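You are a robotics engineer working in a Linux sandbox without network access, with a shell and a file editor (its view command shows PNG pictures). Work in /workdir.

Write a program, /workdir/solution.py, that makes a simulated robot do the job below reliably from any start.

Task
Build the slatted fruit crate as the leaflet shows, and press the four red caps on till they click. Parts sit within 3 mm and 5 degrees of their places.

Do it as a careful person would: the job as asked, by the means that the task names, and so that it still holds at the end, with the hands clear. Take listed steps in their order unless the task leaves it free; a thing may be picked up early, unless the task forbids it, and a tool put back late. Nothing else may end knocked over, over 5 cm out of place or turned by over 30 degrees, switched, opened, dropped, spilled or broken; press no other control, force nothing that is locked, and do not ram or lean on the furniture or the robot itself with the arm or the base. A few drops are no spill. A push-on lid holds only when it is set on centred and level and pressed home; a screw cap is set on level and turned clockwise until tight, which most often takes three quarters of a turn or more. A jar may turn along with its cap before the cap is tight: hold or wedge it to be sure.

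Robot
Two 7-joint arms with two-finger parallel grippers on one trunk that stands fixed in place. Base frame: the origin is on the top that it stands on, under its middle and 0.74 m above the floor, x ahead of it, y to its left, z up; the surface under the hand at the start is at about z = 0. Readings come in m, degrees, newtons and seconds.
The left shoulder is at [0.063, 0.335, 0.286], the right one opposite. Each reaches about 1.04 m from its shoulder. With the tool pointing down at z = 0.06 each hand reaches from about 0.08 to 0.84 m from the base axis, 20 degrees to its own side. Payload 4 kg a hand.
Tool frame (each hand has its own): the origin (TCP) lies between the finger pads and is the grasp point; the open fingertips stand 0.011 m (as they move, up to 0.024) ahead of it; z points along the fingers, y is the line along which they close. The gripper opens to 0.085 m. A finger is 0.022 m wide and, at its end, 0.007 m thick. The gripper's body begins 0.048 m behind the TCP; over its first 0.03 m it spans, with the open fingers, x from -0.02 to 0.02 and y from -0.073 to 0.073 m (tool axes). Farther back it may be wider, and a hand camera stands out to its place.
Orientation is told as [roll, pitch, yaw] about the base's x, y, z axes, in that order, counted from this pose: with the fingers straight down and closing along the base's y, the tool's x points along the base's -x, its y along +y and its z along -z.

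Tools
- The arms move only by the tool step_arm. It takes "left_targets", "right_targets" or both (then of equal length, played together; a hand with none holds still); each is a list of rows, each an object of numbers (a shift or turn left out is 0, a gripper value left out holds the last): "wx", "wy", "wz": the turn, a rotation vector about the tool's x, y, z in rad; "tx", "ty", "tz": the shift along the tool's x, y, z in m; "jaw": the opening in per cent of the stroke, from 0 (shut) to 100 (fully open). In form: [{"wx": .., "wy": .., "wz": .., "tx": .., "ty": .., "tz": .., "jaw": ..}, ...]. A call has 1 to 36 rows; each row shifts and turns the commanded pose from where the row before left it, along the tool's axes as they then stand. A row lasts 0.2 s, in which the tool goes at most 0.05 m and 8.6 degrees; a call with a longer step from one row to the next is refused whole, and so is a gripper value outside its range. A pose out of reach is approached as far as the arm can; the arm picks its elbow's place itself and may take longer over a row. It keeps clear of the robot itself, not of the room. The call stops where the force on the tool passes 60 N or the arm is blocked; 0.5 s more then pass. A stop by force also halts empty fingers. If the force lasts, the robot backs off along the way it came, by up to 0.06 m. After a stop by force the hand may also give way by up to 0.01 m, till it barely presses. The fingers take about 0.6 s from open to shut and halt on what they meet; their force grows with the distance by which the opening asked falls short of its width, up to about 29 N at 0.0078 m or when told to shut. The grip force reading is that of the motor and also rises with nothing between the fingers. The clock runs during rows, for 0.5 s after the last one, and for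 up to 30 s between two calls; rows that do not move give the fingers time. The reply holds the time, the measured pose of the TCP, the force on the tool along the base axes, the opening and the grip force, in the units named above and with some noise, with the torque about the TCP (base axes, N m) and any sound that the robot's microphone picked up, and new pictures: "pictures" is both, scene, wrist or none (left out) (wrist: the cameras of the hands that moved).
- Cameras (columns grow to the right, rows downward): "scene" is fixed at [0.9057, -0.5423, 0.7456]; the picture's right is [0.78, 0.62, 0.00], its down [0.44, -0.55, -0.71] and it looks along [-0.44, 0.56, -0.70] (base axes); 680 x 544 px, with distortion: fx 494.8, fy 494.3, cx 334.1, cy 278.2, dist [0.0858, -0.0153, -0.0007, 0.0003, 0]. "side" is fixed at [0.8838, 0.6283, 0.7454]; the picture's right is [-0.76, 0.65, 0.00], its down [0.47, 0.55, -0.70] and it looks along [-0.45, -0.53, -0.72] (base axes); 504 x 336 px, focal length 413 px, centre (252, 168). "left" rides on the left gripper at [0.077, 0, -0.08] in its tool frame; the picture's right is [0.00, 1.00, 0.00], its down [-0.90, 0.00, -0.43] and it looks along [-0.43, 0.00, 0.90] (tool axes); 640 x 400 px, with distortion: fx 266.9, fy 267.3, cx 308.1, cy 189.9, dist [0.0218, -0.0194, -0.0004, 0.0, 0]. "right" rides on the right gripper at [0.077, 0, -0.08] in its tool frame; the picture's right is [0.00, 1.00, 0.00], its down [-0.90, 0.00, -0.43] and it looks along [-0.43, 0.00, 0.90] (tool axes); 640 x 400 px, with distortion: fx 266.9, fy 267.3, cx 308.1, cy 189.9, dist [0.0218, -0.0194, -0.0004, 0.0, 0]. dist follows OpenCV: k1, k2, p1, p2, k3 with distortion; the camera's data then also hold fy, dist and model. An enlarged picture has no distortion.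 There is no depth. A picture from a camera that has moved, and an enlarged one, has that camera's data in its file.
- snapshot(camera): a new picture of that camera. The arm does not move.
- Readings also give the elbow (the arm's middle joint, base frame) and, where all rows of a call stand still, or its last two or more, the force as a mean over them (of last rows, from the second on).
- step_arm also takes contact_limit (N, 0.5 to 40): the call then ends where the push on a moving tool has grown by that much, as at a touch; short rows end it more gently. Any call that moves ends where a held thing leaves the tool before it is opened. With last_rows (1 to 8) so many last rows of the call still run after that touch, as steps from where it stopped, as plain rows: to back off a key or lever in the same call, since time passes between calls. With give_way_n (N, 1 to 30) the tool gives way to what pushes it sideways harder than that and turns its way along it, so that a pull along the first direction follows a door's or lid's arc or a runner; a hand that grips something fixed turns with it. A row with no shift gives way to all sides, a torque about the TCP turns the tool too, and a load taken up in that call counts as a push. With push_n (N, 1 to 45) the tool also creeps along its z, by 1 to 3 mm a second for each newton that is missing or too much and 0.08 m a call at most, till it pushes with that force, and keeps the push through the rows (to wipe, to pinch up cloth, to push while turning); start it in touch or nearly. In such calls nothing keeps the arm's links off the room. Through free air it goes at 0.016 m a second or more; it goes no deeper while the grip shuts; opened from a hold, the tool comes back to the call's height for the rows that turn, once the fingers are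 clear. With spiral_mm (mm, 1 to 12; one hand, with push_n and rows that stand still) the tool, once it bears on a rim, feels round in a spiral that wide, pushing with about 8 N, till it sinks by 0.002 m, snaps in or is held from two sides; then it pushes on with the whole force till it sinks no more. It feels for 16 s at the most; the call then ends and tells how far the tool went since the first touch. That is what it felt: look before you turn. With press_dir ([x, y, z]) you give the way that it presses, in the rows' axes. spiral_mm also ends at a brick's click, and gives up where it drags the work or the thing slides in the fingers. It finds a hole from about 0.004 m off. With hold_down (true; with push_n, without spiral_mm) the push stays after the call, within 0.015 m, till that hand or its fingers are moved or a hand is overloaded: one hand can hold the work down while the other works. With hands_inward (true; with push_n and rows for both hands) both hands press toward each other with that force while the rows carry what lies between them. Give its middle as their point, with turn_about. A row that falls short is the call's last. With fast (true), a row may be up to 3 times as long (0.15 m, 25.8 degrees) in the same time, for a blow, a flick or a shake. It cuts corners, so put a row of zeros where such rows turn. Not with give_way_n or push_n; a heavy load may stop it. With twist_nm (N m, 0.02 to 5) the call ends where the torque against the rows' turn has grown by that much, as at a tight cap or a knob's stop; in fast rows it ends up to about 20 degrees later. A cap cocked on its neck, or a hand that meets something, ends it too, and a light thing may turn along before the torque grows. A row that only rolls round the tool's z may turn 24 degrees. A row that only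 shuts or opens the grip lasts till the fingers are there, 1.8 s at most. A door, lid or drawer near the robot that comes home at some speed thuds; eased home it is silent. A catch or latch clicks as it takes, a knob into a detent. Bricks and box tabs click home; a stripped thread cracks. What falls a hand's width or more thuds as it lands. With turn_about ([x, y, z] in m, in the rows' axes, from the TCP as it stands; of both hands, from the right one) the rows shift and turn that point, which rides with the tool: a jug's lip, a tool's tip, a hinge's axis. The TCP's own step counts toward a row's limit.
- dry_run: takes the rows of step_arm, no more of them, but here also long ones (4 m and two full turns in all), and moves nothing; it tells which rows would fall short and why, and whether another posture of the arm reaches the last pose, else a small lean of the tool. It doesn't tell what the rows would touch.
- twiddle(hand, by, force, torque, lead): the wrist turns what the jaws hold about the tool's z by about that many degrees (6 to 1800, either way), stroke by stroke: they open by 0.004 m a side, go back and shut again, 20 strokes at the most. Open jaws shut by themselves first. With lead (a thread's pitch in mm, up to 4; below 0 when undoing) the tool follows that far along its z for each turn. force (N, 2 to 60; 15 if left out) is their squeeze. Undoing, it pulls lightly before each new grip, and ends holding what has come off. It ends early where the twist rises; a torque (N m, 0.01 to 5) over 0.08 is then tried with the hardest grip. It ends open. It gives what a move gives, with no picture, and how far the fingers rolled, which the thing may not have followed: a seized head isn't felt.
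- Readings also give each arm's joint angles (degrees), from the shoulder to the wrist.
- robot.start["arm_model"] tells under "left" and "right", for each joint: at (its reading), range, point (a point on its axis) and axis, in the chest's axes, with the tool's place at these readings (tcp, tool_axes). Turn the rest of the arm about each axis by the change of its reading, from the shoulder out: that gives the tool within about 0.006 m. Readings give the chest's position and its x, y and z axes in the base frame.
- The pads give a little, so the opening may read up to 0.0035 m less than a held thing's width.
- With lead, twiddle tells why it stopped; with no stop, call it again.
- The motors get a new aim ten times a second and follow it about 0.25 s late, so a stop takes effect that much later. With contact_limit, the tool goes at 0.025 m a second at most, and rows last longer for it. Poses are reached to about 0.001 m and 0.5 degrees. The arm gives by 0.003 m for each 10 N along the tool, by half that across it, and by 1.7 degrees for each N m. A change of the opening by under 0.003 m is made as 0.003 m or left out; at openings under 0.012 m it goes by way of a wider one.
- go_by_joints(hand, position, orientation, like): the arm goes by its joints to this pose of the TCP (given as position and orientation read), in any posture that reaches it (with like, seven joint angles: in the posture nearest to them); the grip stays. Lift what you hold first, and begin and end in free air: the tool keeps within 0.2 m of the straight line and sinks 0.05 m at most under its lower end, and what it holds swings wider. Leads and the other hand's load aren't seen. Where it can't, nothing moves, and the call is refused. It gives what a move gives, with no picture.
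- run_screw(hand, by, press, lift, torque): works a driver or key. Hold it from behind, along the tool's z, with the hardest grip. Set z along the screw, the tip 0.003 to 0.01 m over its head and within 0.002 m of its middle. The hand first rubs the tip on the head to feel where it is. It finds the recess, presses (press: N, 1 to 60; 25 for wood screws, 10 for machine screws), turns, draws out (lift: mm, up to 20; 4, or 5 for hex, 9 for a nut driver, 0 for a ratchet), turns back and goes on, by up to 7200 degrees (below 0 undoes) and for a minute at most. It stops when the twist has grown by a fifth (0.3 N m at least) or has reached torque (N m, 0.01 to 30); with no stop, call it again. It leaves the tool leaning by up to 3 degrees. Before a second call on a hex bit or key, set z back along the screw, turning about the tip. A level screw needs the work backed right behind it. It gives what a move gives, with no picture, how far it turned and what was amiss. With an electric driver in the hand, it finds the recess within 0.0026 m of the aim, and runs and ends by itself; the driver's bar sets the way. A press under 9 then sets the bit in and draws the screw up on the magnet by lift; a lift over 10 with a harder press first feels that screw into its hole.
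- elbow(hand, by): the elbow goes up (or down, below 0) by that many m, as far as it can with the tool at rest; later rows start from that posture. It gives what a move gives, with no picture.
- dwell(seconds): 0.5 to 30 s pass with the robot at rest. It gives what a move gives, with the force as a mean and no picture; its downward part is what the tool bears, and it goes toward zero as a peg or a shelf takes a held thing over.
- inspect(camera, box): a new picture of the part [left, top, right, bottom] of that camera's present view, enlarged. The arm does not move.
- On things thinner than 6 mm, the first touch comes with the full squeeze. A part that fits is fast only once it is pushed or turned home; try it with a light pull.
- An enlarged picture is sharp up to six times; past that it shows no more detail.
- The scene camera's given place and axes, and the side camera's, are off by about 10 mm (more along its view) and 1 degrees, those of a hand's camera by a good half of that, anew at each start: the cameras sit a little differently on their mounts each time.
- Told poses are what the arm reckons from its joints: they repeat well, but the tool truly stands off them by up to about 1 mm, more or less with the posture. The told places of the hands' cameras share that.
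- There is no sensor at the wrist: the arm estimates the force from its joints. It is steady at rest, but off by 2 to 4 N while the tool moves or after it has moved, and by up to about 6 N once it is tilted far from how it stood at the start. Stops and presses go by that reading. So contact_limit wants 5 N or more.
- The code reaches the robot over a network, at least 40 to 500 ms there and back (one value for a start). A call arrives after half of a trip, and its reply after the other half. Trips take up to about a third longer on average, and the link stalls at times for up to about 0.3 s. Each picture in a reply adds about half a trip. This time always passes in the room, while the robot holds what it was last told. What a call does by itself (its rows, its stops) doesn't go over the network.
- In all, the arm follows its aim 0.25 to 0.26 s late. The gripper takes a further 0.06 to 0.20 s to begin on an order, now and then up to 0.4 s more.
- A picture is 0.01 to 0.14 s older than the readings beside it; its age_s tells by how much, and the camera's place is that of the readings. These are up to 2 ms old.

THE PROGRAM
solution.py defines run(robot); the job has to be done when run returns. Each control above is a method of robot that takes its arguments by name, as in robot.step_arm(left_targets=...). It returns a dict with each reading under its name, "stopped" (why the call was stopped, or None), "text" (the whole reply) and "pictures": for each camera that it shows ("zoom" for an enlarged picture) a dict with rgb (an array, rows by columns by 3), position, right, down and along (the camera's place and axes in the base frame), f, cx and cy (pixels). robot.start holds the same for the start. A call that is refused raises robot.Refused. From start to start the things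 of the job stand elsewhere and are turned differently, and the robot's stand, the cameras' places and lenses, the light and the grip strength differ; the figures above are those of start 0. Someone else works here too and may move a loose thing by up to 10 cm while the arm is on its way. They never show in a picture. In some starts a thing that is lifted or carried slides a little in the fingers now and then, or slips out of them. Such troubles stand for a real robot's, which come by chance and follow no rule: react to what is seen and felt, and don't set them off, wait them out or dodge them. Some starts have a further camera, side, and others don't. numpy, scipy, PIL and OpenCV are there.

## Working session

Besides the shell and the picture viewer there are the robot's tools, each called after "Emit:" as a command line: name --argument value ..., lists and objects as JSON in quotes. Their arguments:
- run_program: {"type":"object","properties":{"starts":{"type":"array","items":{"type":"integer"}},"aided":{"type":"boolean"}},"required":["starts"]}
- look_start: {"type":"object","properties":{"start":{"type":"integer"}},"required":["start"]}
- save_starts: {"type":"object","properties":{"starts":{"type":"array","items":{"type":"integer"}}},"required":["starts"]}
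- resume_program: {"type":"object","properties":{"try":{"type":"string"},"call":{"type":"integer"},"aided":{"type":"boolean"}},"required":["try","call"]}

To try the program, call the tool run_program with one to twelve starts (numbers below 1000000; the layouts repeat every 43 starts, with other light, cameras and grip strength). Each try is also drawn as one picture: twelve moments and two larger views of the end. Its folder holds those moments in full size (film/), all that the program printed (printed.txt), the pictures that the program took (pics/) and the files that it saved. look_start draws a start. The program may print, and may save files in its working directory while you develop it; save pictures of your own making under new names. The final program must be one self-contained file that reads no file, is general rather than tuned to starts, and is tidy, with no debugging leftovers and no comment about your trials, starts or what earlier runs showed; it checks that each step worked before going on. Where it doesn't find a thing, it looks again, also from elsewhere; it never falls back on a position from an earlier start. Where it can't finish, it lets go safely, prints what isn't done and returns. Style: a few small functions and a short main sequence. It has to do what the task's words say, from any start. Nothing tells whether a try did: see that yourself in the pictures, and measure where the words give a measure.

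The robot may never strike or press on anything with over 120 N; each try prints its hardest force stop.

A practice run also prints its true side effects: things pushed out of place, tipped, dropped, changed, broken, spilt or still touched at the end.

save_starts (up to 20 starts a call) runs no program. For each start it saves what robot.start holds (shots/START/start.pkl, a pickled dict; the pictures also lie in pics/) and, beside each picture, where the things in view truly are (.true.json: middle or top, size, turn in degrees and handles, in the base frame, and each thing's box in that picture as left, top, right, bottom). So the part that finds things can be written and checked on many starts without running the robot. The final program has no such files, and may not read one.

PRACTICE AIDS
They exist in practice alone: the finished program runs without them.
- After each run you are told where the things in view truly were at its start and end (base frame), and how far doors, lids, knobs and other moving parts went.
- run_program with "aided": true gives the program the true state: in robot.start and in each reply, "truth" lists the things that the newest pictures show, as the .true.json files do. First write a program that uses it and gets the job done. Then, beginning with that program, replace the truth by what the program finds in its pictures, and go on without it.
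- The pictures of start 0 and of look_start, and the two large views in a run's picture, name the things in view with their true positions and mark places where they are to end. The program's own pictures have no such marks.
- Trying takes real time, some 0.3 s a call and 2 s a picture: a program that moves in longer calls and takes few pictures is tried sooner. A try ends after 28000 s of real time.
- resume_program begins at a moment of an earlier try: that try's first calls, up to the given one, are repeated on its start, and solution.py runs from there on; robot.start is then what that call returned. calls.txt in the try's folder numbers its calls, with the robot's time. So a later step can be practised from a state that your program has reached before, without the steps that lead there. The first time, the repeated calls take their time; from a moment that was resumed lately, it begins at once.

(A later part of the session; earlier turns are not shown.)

Emit:
run_program --starts '[30,31,32,33,34,35,36,37,38,39,40,41]'

```text
start 30: the program ran to its end; ended at 1997 s after 788 calls; force stops 0; side effects: none; picture: runs/034_start30/film.png
truly, at the start (base frame, m): crate bottom frame middle [0.537, 0.007, 0.01], turned -82.0 degrees; floor slat middle [0.623, -0.356, 0.02], turned 90.0 degrees; corner post middle [0.585, 0.202, 0.062], turned 90.0 degrees; long side slat middle [0.51, -0.275, 0.028], turned 90.0 degrees; green end slat middle [0.51, 0.28, 0.028], turned 90.0 degrees; floor slat middle [0.623, -0.302, 0.02], turned 90.0 degrees; corner post middle [0.585, 0.254, 0.062], turned 90.0 degrees; long side slat middle [0.475, -0.275, 0.028], turned 90.0 degrees; green end slat middle [0.475, 0.28, 0.028], turned 90.0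 degrees; floor slat middle [0.623, -0.248, 0.02], turned 90.0 degrees; corner post middle [0.697, 0.308, 0.06], turned -56.0 degrees; long side slat middle [0.44, -0.275, 0.028], turned 90.0 degrees; green end slat middle [0.44, 0.28, 0.028], turned 90.0 degrees; floor slat middle [0.623, -0.194, 0.02], turned 90.0 degrees; corner post middle [0.585, 0.358, 0.062], turned 90.0 degrees; long side slat middle [0.405, -0.275, 0.028], turned 90.0 degrees
truly, at the end (base frame, m): crate bottom frame middle [0.537, 0.007, 0.01], turned -82.0 degrees; floor slat middle [0.548, -0.067, 0.016], turned 98.0 degrees; corner post middle [0.436, 0.109, 0.058], turned 98.0 degrees; long side slat middle [0.452, -0.006, 0.08], turned 98.0 degrees; green end slat middle [0.554, -0.108, 0.08], turned -172.0 degrees; floor slat middle [0.527, 0.081, 0.016], turned 98.0 degrees; corner post middle [0.608, 0.132, 0.058], turned 98.0 degrees; long side slat middle [0.624, 0.018, 0.08], turned -82.0 degrees; green end slat middle [0.522, 0.12, 0.08], turned -172.0 degrees; floor slat middle [0.533, 0.032, 0.016], turned 98.0 degrees; corner post middle [0.467, -0.119, 0.058], turned -82.0 degrees; long side slat middle [0.452, -0.006, 0.04], turned 98.0 degrees; green end slat middle [0.523, 0.12, 0.04], turned -172.0 degrees; floor slat middle [0.541, -0.017, 0.016], turned 98.0 degrees; corner post middle [0.639, -0.095, 0.058], turned 97.0 degrees; long side slat middle [0.624, 0.018, 0.04], turned -82.0 degrees

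start 31: the program ran to its end; ended at 1840 s after 833 calls; force stops 0; side effects: none; picture: runs/034_start31/film.png
truly, at the start (base frame, m): crate bottom frame middle [0.463, -0.096, 0.01], turned 87.0 degrees; floor slat middle [0.565, -0.449, 0.02], turned 92.0 degrees; corner post middle [0.476, 0.102, 0.049], turned -98.0 degrees; long side slat middle [0.449, -0.373, 0.028], turned 92.0 degrees; green end slat middle [0.459, 0.18, 0.028], turned 90.0 degrees; floor slat middle [0.563, -0.395, 0.02], turned 92.0 degrees; corner post middle [0.496, 0.292, 0.052], turned -92.0 degrees; long side slat middle [0.415, -0.374, 0.028], turned 92.0 degrees; green end slat middle [0.425, 0.18, 0.028], turned 90.0 degrees; floor slat middle [0.561, -0.341, 0.02], turned 92.0 degrees; corner post middle [0.319, 0.235, 0.052], turned 61.0 degrees; long side slat middle [0.38, -0.375, 0.028], turned 92.0 degrees; green end slat middle [0.39, 0.18, 0.028], turned 90.0 degrees; floor slat middle [0.559, -0.287, 0.02], turned 92.0 degrees; corner post middle [0.487, 0.18, 0.042], turned 90.0 degrees; long side slat middle [0.345, -0.377, 0.028], turned 92.0 degrees
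truly, at the end (base frame, m): crate bottom frame middle [0.463, -0.096, 0.01], turned 87.0 degrees; floor slat middle [0.467, -0.02, 0.016], turned 87.0 degrees; corner post middle [0.556, 0.015, 0.058], turned 177.0 degrees; long side slat middle [0.551, -0.1, 0.08], turned -93.0 degrees; green end slat middle [0.469, 0.019, 0.08], turned 177.0 degrees; floor slat middle [0.465, -0.07, 0.016], turned 87.0 degrees; corner post middle [0.372, -0.207, 0.058], turned -93.0 degrees; long side slat middle [0.378, -0.091, 0.08], turned -93.0 degrees; green end slat middle [0.458, -0.21, 0.08], turned -3.0 degrees; floor slat middle [0.462, -0.121, 0.016], turned 88.0 degrees; corner post middle [0.545, -0.214, 0.058], turned -3.0 degrees; long side slat middle [0.377, -0.092, 0.04], turned -93.0 degrees; green end slat middle [0.469, 0.019, 0.04], turned -3.0 degrees; floor slat middle [0.46, -0.171, 0.016], turned 87.0 degrees; corner post middle [0.382, 0.023, 0.058], turned 87.0 degrees; long side slat middle [0.551, -0.099, 0.04], turned -92.0 degrees

start 32: the program ran to its end; ended at 1931 s after 838 calls; force stops 0; side effects: none; picture: runs/034_start32/film.png
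truly, at the start (base frame, m): crate bottom frame middle [0.51, 0.042, 0.01], turned -90.0 degrees; floor slat middle [0.573, -0.306, 0.02], turned 90.0 degrees; corner post middle [0.396, 0.212, 0.052], turned 122.0 degrees; long side slat middle [0.46, -0.225, 0.028], turned 90.0 degrees; green end slat middle [0.46, 0.33, 0.028], turned 90.0 degrees; floor slat middle [0.573, -0.252, 0.02], turned 90.0 degrees; corner post middle [0.535, 0.304, 0.062], turned 90.0 degrees; long side slat middle [0.425, -0.225, 0.028], turned 90.0 degrees; green end slat middle [0.425, 0.33, 0.028], turned 90.0 degrees; floor slat middle [0.573, -0.198, 0.02], turned 90.0 degrees; corner post middle [0.535, 0.356, 0.062], turned 90.0 degrees; long side slat middle [0.39, -0.225, 0.028], turned 90.0 degrees; green end slat middle [0.39, 0.33, 0.028], turned 90.0 degrees; floor slat middle [0.573, -0.144, 0.02], turned 90.0 degrees; corner post middle [0.535, 0.453, 0.052], turned -57.0 degrees; long side slat middle [0.355, -0.225, 0.028], turned 90.0 degrees
truly, at the end (base frame, m): crate bottom frame middle [0.51, 0.042, 0.01], turned -90.0 degrees; floor slat middle [0.51, -0.033, 0.016], turned 90.0 degrees; corner post middle [0.597, -0.073, 0.058], turned 90.0 degrees; long side slat middle [0.597, 0.042, 0.08], turned 90.0 degrees; green end slat middle [0.511, -0.073, 0.04], turned 180.0 degrees; floor slat middle [0.51, 0.018, 0.016], turned 90.0 degrees; corner post middle [0.597, 0.157, 0.058], turned 90.0 degrees; long side slat middle [0.424, 0.042, 0.08], turned 90.0 degrees; green end slat middle [0.51, 0.157, 0.04], turned 180.0 degrees; floor slat middle [0.51, 0.068, 0.016], turned 90.0 degrees; corner post middle [0.423, 0.157, 0.058], turned 90.0 degrees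; long side slat middle [0.424, 0.042, 0.04], turned 90.0 degrees; green end slat middle [0.511, 0.156, 0.08], turned -180.0 degrees; floor slat middle [0.51, 0.118, 0.016], turned 90.0 degrees; corner post middle [0.423, -0.072, 0.058], turned -90.0 degrees; long side slat middle [0.597, 0.042, 0.04], turned 90.0 degrees

start 33: the program ran to its end; ended at 2249 s after 905 calls; force stops 0; side effects: none; picture: runs/034_start33/film.png
truly, at the start (base frame, m): crate bottom frame middle [0.538, -0.029, 0.01], turned -9.0 degrees; floor slat middle [0.615, -0.402, 0.02], turned 91.0 degrees; corner post middle [0.67, 0.121, 0.02], turned -5.0 degrees; long side slat middle [0.5, -0.323, 0.028], turned 91.0 degrees; green end slat middle [0.509, 0.23, 0.028], turned 90.0 degrees; floor slat middle [0.614, -0.348, 0.02], turned 91.0 degrees; corner post middle [0.541, 0.205, 0.06], turned 92.0 degrees; long side slat middle [0.465, -0.324, 0.028], turned 91.0 degrees; green end slat middle [0.475, 0.23, 0.028], turned 90.0 degrees; floor slat middle [0.613, -0.294, 0.02], turned 91.0 degrees; corner post middle [0.523, 0.258, 0.05], turned -101.0 degrees; long side slat middle [0.43, -0.324, 0.028], turned 91.0 degrees; green end slat middle [0.44, 0.23, 0.028], turned 90.0 degrees; floor slat middle [0.611, -0.24, 0.02], turned 91.0 degrees; corner post middle [0.585, 0.308, 0.062], turned 90.0 degrees; long side slat middle [0.395, -0.325, 0.028], turned 91.0 degrees
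truly, at the end (base frame, m): crate bottom frame middle [0.539, -0.029, 0.01], turned -8.0 degrees; floor slat middle [0.613, -0.039, 0.016], turned 172.0 degrees; corner post middle [0.665, 0.04, 0.058], turned -8.0 degrees; long side slat middle [0.527, -0.114, 0.08], turned 172.0 degrees; green end slat middle [0.653, -0.045, 0.08], turned 81.0 degrees; floor slat middle [0.563, -0.032, 0.016], turned 172.0 degrees; corner post middle [0.438, 0.075, 0.058], turned 82.0 degrees; long side slat middle [0.551, 0.058, 0.08], turned -9.0 degrees; green end slat middle [0.425, -0.011, 0.08], turned 82.0 degrees; floor slat middle [0.514, -0.025, 0.016], turned 172.0 degrees; corner post middle [0.64, -0.131, 0.058], turned -8.0 degrees; long side slat middle [0.551, 0.058, 0.04], turned 172.0 degrees; green end slat middle [0.653, -0.045, 0.04], turned 82.0 degrees; floor slat middle [0.465, -0.018, 0.016], turned 172.0 degrees; corner post middle [0.412, -0.097, 0.058], turned 82.0 degrees; long side slat middle [0.527, -0.114, 0.04], turned 172.0 degrees
Setback: the long slat slipped out of the fingers
Setback: the cap slipped out of the fingers

start 34: the program ran to its end; ended at 2230 s after 871 calls; force stops 0; side effects: none; picture: runs/034_start34/film.png
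truly, at the start (base frame, m): crate bottom frame middle [0.56, 0.034, 0.01], turned 178.0 degrees; floor slat middle [0.623, -0.306, 0.02], turned 90.0 degrees; corner post middle [0.541, 0.215, 0.052], turned -133.0 degrees; long side slat middle [0.51, -0.225, 0.028], turned 90.0 degrees; green end slat middle [0.51, 0.33, 0.028], turned 90.0 degrees; floor slat middle [0.623, -0.252, 0.02], turned 90.0 degrees; corner post middle [0.585, 0.304, 0.062], turned 90.0 degrees; long side slat middle [0.475, -0.225, 0.028], turned 90.0 degrees; green end slat middle [0.475, 0.33, 0.028], turned 90.0 degrees; floor slat middle [0.623, -0.198, 0.02], turned 90.0 degrees; corner post middle [0.585, 0.356, 0.062], turned 90.0 degrees; long side slat middle [0.44, -0.225, 0.028], turned 90.0 degrees; green end slat middle [0.44, 0.33, 0.028], turned 90.0 degrees; floor slat middle [0.623, -0.144, 0.02], turned 90.0 degrees; corner post middle [0.586, 0.448, 0.052], turned 91.0 degrees; long side slat middle [0.405, -0.225, 0.028], turned 90.0 degrees
truly, at the end (base frame, m): crate bottom frame middle [0.56, 0.034, 0.01], turned 178.0 degrees; floor slat middle [0.585, 0.033, 0.016], turned 178.0 degrees; corner post middle [0.449, 0.126, 0.058], turned -92.0 degrees; long side slat middle [0.564, 0.122, 0.08], turned -2.0 degrees; green end slat middle [0.446, 0.039, 0.04], turned 88.0 degrees; floor slat middle [0.635, 0.03, 0.016], turned 177.0 degrees; corner post middle [0.679, 0.116, 0.058], turned 88.0 degrees; long side slat middle [0.558, -0.052, 0.08], turned -2.0 degrees; green end slat middle [0.446, 0.039, 0.08], turned 88.0 degrees; floor slat middle [0.535, 0.035, 0.016], turned 178.0 degrees; corner post middle [0.672, -0.057, 0.058], turned 88.0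 degrees; long side slat middle [0.565, 0.121, 0.04], turned 178.0 degrees; green end slat middle [0.676, 0.029, 0.04], turned -92.0 degrees; floor slat middle [0.485, 0.037, 0.016], turned 178.0 degrees; corner post middle [0.442, -0.048, 0.058], turned 88.0 degrees; long side slat middle [0.558, -0.052, 0.04], turned -2.0 degrees
Setback: the cap slipped out of the fingers

start 35: the program ran to its end; ended at 1788 s after 780 calls; force stops 0; side effects: none; picture: runs/034_start35/film.png
truly, at the start (base frame, m): crate bottom frame middle [0.506, -0.086, 0.01], turned 91.0 degrees; floor slat middle [0.623, -0.456, 0.02], turned 90.0 degrees; corner post middle [0.574, 0.101, 0.062], turned 89.0 degrees; long side slat middle [0.51, -0.375, 0.028], turned 90.0 degrees; green end slat middle [0.499, 0.18, 0.028], turned 89.0 degrees; floor slat middle [0.623, -0.402, 0.02], turned 90.0 degrees; corner post middle [0.515, 0.18, 0.048], turned 179.0 degrees; long side slat middle [0.475, -0.375, 0.028], turned 90.0 degrees; green end slat middle [0.465, 0.18, 0.028], turned 89.0 degrees; floor slat middle [0.623, -0.348, 0.02], turned 90.0 degrees; corner post middle [0.533, 0.221, 0.06], turned -85.0 degrees; long side slat middle [0.44, -0.375, 0.028], turned 90.0 degrees; green end slat middle [0.43, 0.181, 0.028], turned 89.0 degrees; floor slat middle [0.623, -0.294, 0.02], turned 90.0 degrees; corner post middle [0.576, 0.257, 0.062], turned 89.0 degrees; long side slat middle [0.405, -0.375, 0.028], turned 90.0 degrees
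truly, at the end (base frame, m): crate bottom frame middle [0.507, -0.086, 0.01], turned 91.0 degrees; floor slat middle [0.505, -0.011, 0.016], turned 91.0 degrees; corner post middle [0.596, -0.199, 0.058], turned 91.0 degrees; long side slat middle [0.421, -0.087, 0.08], turned -89.0 degrees; green end slat middle [0.505, 0.029, 0.08], turned -179.0 degrees; floor slat middle [0.506, -0.061, 0.016], turned 91.0 degrees; corner post middle [0.418, 0.027, 0.058], turned -179.0 degrees; long side slat middle [0.594, -0.085, 0.08], turned -89.0 degrees; green end slat middle [0.509, -0.2, 0.08], turned 1.0 degrees; floor slat middle [0.507, -0.111, 0.016], turned 91.0 degrees; corner post middle [0.592, 0.03, 0.058], turned -89.0 degrees; long side slat middle [0.421, -0.087, 0.04], turned -89.0 degrees; green end slat middle [0.504, 0.029, 0.04], turned -179.0 degrees; floor slat middle [0.508, -0.161, 0.016], turned 91.0 degrees; corner post middle [0.422, -0.202, 0.058], turned 91.0 degrees; long side slat middle [0.594, -0.085, 0.04], turned -89.0 degrees

start 36: the program ran to its end; ended at 1845 s after 823 calls; force stops 0; side effects: none; picture: runs/034_start36/film.png
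truly, at the start (base frame, m): crate bottom frame middle [0.477, -0.094, 0.01], turned 94.0 degrees; floor slat middle [0.625, -0.456, 0.02], turned 92.0 degrees; corner post middle [0.585, 0.102, 0.062], turned 90.0 degrees; long side slat middle [0.509, -0.379, 0.028], turned 92.0 degrees; green end slat middle [0.509, 0.18, 0.028], turned 90.0 degrees; floor slat middle [0.623, -0.402, 0.02], turned 92.0 degrees; corner post middle [0.585, 0.154, 0.062], turned 90.0 degrees; long side slat middle [0.474, -0.38, 0.028], turned 92.0 degrees; green end slat middle [0.475, 0.18, 0.028], turned 90.0 degrees; floor slat middle [0.621, -0.348, 0.02], turned 92.0 degrees; corner post middle [0.525, 0.181, 0.048], turned 101.0 degrees; long side slat middle [0.439, -0.381, 0.028], turned 92.0 degrees; green end slat middle [0.44, 0.18, 0.028], turned 90.0 degrees; floor slat middle [0.619, -0.294, 0.02], turned 92.0 degrees; corner post middle [0.654, 0.194, 0.021], turned 62.0 degrees; long side slat middle [0.404, -0.382, 0.028], turned 92.0 degrees
truly, at the end (base frame, m): crate bottom frame middle [0.477, -0.094, 0.01], turned 94.0 degrees; floor slat middle [0.482, -0.168, 0.016], turned 94.0 degrees; corner post middle [0.572, -0.202, 0.058], turned 94.0 degrees; long side slat middle [0.391, -0.1, 0.08], turned -86.0 degrees; green end slat middle [0.469, 0.021, 0.08], turned -176.0 degrees; floor slat middle [0.479, -0.118, 0.016], turned 94.0 degrees; corner post middle [0.399, -0.214, 0.058], turned 94.0 degrees; long side slat middle [0.564, -0.088, 0.08], turned -86.0 degrees; green end slat middle [0.486, -0.208, 0.08], turned 4.0 degrees; floor slat middle [0.475, -0.069, 0.016], turned 94.0 degrees; corner post middle [0.556, 0.027, 0.058], turned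 4.0 degrees; long side slat middle [0.391, -0.099, 0.04], turned -86.0 degrees; green end slat middle [0.469, 0.021, 0.04], turned -176.0 degrees; floor slat middle [0.472, -0.019, 0.016], turned 94.0 degrees; corner post middle [0.382, 0.015, 0.058], turned 4.0 degrees; long side slat middle [0.564, -0.088, 0.04], turned -86.0 degrees

start 37: the program ran to its end; ended at 1992 s after 812 calls; force stops 0; side effects: none; picture: runs/034_start37/film.png
truly, at the start (base frame, m): crate bottom frame middle [0.432, 0.016, 0.01], turned 91.0 degrees; floor slat middle [0.562, -0.349, 0.02], turned 89.0 degrees; corner post middle [0.535, 0.202, 0.062], turned 90.0 degrees; long side slat middle [0.451, -0.266, 0.028], turned 89.0 degrees; green end slat middle [0.46, 0.28, 0.028], turned 90.0 degrees; floor slat middle [0.563, -0.295, 0.02], turned 89.0 degrees; corner post middle [0.682, 0.384, 0.013], turned 20.0 degrees; long side slat middle [0.416, -0.265, 0.028], turned 89.0 degrees; green end slat middle [0.425, 0.28, 0.028], turned 90.0 degrees; floor slat middle [0.564, -0.241, 0.02], turned 89.0 degrees; corner post middle [0.492, 0.342, 0.06], turned 159.0 degrees; long side slat middle [0.381, -0.265, 0.028], turned 89.0 degrees; green end slat middle [0.39, 0.28, 0.028], turned 90.0 degrees; floor slat middle [0.565, -0.187, 0.02], turned 89.0 degrees; corner post middle [0.535, 0.358, 0.062], turned 90.0 degrees; long side slat middle [0.346, -0.264, 0.028], turned 89.0 degrees
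truly, at the end (base frame, m): crate bottom frame middle [0.432, 0.015, 0.01], turned 91.0 degrees; floor slat middle [0.43, 0.09, 0.016], turned 91.0 degrees; corner post middle [0.521, -0.097, 0.058], turned 91.0 degrees; long side slat middle [0.345, 0.013, 0.08], turned 91.0 degrees; green end slat middle [0.43, 0.13, 0.08], turned -179.0 degrees; floor slat middle [0.431, 0.04, 0.016], turned 91.0 degrees; corner post middle [0.343, 0.128, 0.058], turned 1.0 degrees; long side slat middle [0.519, 0.017, 0.08], turned 91.0 degrees; green end slat middle [0.435, -0.1, 0.08], turned -179.0 degrees; floor slat middle [0.433, -0.009, 0.016], turned 91.0 degrees; corner post middle [0.517, 0.132, 0.058], turned -179.0 degrees; long side slat middle [0.519, 0.018, 0.04], turned 91.0 degrees; green end slat middle [0.43, 0.13, 0.04], turned -179.0 degrees; floor slat middle [0.434, -0.06, 0.016], turned 91.0 degrees; corner post middle [0.348, -0.101, 0.058], turned 91.0 degrees; long side slat middle [0.345, 0.014, 0.04], turned 91.0 degrees

start 38: the program ran to its end; ended at 1925 s after 852 calls; force stops 0; side effects: none; picture: runs/034_start38/film.png
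truly, at the start (base frame, m): crate bottom frame middle [0.541, -0.057, 0.01], turned 91.0 degrees; floor slat middle [0.623, -0.406, 0.02], turned 90.0 degrees; corner post middle [0.569, 0.119, 0.052], turned -8.0 degrees; long side slat middle [0.51, -0.325, 0.028], turned 90.0 degrees; green end slat middle [0.51, 0.23, 0.028], turned 90.0 degrees; floor slat middle [0.623, -0.352, 0.02], turned 90.0 degrees; corner post middle [0.585, 0.204, 0.062], turned 90.0 degrees; long side slat middle [0.475, -0.325, 0.028], turned 90.0 degrees; green end slat middle [0.475, 0.23, 0.028], turned 90.0 degrees; floor slat middle [0.623, -0.298, 0.02], turned 90.0 degrees; corner post middle [0.585, 0.256, 0.062], turned 90.0 degrees; long side slat middle [0.44, -0.325, 0.028], turned 90.0 degrees; green end slat middle [0.44, 0.23, 0.028], turned 90.0 degrees; floor slat middle [0.623, -0.244, 0.02], turned 90.0 degrees; corner post middle [0.585, 0.308, 0.062], turned 90.0 degrees; long side slat middle [0.405, -0.325, 0.028], turned 90.0 degrees
truly, at the end (base frame, m): crate bottom frame middle [0.541, -0.057, 0.01], turned 91.0 degrees; floor slat middle [0.543, -0.132, 0.016], turned 91.0 degrees; corner post middle [0.452, 0.056, 0.058], turned 1.0 degrees; long side slat middle [0.629, -0.056, 0.08], turned 91.0 degrees; green end slat middle [0.544, -0.172, 0.08], turned -179.0 degrees; floor slat middle [0.542, -0.082, 0.016], turned 91.0 degrees; corner post middle [0.63, -0.171, 0.058], turned 91.0 degrees; long side slat middle [0.455, -0.059, 0.08], turned 91.0 degrees; green end slat middle [0.539, 0.057, 0.08], turned -179.0 degrees; floor slat middle [0.541, -0.032, 0.016], turned 91.0 degrees; corner post middle [0.456, -0.173, 0.058], turned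 90.0 degrees; long side slat middle [0.629, -0.056, 0.04], turned 91.0 degrees; green end slat middle [0.544, -0.173, 0.04], turned 1.0 degrees; floor slat middle [0.54, 0.018, 0.016], turned 91.0 degrees; corner post middle [0.627, 0.059, 0.058], turned 91.0 degrees; long side slat middle [0.455, -0.058, 0.04], turned 91.0 degrees
Setback: the floor slat slipped out of the fingers

start 39: the program ran to its end; ended at 2041 s after 825 calls; force stops 0; side effects: none; picture: runs/034_start39/film.png
truly, at the start (base frame, m): crate bottom frame middle [0.488, -0.032, 0.01], turned 96.0 degrees; floor slat middle [0.625, -0.397, 0.02], turned 94.0 degrees; corner post middle [0.585, 0.152, 0.062], turned 90.0 degrees; long side slat middle [0.506, -0.325, 0.028], turned 94.0 degrees; green end slat middle [0.51, 0.23, 0.028], turned 90.0 degrees; floor slat middle [0.621, -0.343, 0.02], turned 94.0 degrees; corner post middle [0.658, 0.36, 0.052], turned -83.0 degrees; long side slat middle [0.472, -0.328, 0.028], turned 94.0 degrees; green end slat middle [0.475, 0.23, 0.028], turned 90.0 degrees; floor slat middle [0.617, -0.289, 0.02], turned 94.0 degrees; corner post middle [0.545, 0.28, 0.06], turned 3.0 degrees; long side slat middle [0.437, -0.33, 0.028], turned 94.0 degrees; green end slat middle [0.44, 0.23, 0.028], turned 90.0 degrees; floor slat middle [0.613, -0.236, 0.02], turned 94.0 degrees; corner post middle [0.612, 0.351, 0.052], turned -62.0 degrees; long side slat middle [0.402, -0.333, 0.028], turned 94.0 degrees
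truly, at the end (base frame, m): crate bottom frame middle [0.488, -0.032, 0.01], turned 96.0 degrees; floor slat middle [0.496, -0.106, 0.016], turned 96.0 degrees; corner post middle [0.562, 0.092, 0.058], turned 96.0 degrees; long side slat middle [0.403, -0.041, 0.08], turned -84.0 degrees; green end slat middle [0.502, -0.145, 0.08], turned -174.0 degrees; floor slat middle [0.491, -0.056, 0.016], turned 96.0 degrees; corner post middle [0.588, -0.136, 0.058], turned -84.0 degrees; long side slat middle [0.575, -0.022, 0.04], turned -83.0 degrees; green end slat middle [0.476, 0.083, 0.08], turned -174.0 degrees; floor slat middle [0.485, -0.006, 0.016], turned 96.0 degrees; corner post middle [0.389, 0.073, 0.058], turned 7.0 degrees; long side slat middle [0.575, -0.022, 0.08], turned -83.0 degrees; green end slat middle [0.502, -0.146, 0.04], turned -174.0 degrees; floor slat middle [0.479, 0.043, 0.016], turned 96.0 degrees; corner post middle [0.415, -0.155, 0.058], turned -84.0 degrees; long side slat middle [0.402, -0.041, 0.04], turned -83.0 degrees
Setback: the fingers missed the cap

start 40: the program ran to its end; ended at 2125 s after 872 calls; force stops 0; side effects: none; picture: runs/034_start40/film.png
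truly, at the start (base frame, m): crate bottom frame middle [0.499, -0.051, 0.01], turned 95.0 degrees; floor slat middle [0.623, -0.406, 0.02], turned 90.0 degrees; corner post middle [0.513, 0.104, 0.017], turned 109.0 degrees; long side slat middle [0.51, -0.325, 0.028], turned 90.0 degrees; green end slat middle [0.51, 0.23, 0.028], turned 90.0 degrees; floor slat middle [0.623, -0.352, 0.02], turned 90.0 degrees; corner post middle [0.646, 0.302, 0.06], turned -166.0 degrees; long side slat middle [0.475, -0.325, 0.028], turned 90.0 degrees; green end slat middle [0.475, 0.23, 0.028], turned 90.0 degrees; floor slat middle [0.623, -0.298, 0.02], turned 90.0 degrees; corner post middle [0.585, 0.256, 0.062], turned 90.0 degrees; long side slat middle [0.44, -0.325, 0.028], turned 90.0 degrees; green end slat middle [0.44, 0.23, 0.028], turned 90.0 degrees; floor slat middle [0.623, -0.244, 0.02], turned 90.0 degrees; corner post middle [0.585, 0.308, 0.062], turned 90.0 degrees; long side slat middle [0.405, -0.325, 0.028], turned 90.0 degrees
truly, at the end (base frame, m): crate bottom frame middle [0.501, -0.057, 0.01], turned 95.0 degrees; floor slat middle [0.507, -0.132, 0.016], turned 95.0 degrees; corner post middle [0.404, 0.05, 0.058], turned 5.0 degrees; long side slat middle [0.587, -0.05, 0.08], turned 95.0 degrees; green end slat middle [0.491, 0.057, 0.08], turned -175.0 degrees; floor slat middle [0.503, -0.082, 0.016], turned 95.0 degrees; corner post middle [0.597, -0.164, 0.058], turned -175.0 degrees; long side slat middle [0.415, -0.064, 0.08], turned 95.0 degrees; green end slat middle [0.511, -0.172, 0.08], turned -175.0 degrees; floor slat middle [0.498, -0.032, 0.016], turned 95.0 degrees; corner post middle [0.424, -0.179, 0.058], turned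 94.0 degrees; long side slat middle [0.415, -0.064, 0.04], turned 95.0 degrees; green end slat middle [0.491, 0.057, 0.04], turned -175.0 degrees; floor slat middle [0.495, 0.018, 0.016], turned 95.0 degrees; corner post middle [0.578, 0.065, 0.058], turned 95.0 degrees; long side slat middle [0.587, -0.049, 0.04], turned 95.0 degrees
Setback: there is no way to get a post to its seat

start 41: the program ran to its end; ended at 2022 s after 856 calls; force stops 0; side effects: none; picture: runs/034_start41/film.png
truly, at the start (base frame, m): crate bottom frame middle [0.461, 0.057, 0.01], turned -89.0 degrees; floor slat middle [0.573, -0.306, 0.02], turned 90.0 degrees; corner post middle [0.479, 0.272, 0.049], turned -69.0 degrees; long side slat middle [0.46, -0.225, 0.028], turned 90.0 degrees; green end slat middle [0.459, 0.33, 0.028], turned 90.0 degrees; floor slat middle [0.573, -0.252, 0.02], turned 90.0 degrees; corner post middle [0.522, 0.488, 0.013], turned 117.0 degrees; long side slat middle [0.425, -0.225, 0.028], turned 90.0 degrees; green end slat middle [0.425, 0.33, 0.028], turned 90.0 degrees; floor slat middle [0.573, -0.198, 0.02], turned 90.0 degrees; corner post middle [0.535, 0.356, 0.062], turned 90.0 degrees; long side slat middle [0.39, -0.225, 0.028], turned 90.0 degrees; green end slat middle [0.39, 0.33, 0.028], turned 90.0 degrees; floor slat middle [0.573, -0.144, 0.02], turned 90.0 degrees; corner post middle [0.573, 0.445, 0.052], turned -75.0 degrees; long side slat middle [0.355, -0.225, 0.028], turned 90.0 degrees
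truly, at the end (base frame, m): crate bottom frame middle [0.461, 0.057, 0.01], turned -89.0 degrees; floor slat middle [0.46, 0.081, 0.016], turned 91.0 degrees; corner post middle [0.546, 0.173, 0.058], turned -89.0 degrees; long side slat middle [0.549, 0.058, 0.08], turned 91.0 degrees; green end slat middle [0.459, 0.171, 0.08], turned -178.0 degrees; floor slat middle [0.46, 0.132, 0.016], turned 91.0 degrees; corner post middle [0.372, 0.169, 0.058], turned -89.0 degrees; long side slat middle [0.375, 0.055, 0.04], turned 91.0 degrees; green end slat middle [0.465, -0.059, 0.08], turned -178.0 degrees; floor slat middle [0.462, 0.032, 0.016], turned 91.0 degrees; corner post middle [0.377, -0.06, 0.058], turned 91.0 degrees; long side slat middle [0.375, 0.054, 0.08], turned 91.0 degrees; green end slat middle [0.459, 0.171, 0.04], turned -179.0 degrees; floor slat middle [0.463, -0.019, 0.016], turned 91.0 degrees; corner post middle [0.551, -0.056, 0.058], turned -89.0 degrees; long side slat middle [0.549, 0.059, 0.04], turned 91.0 degrees
```

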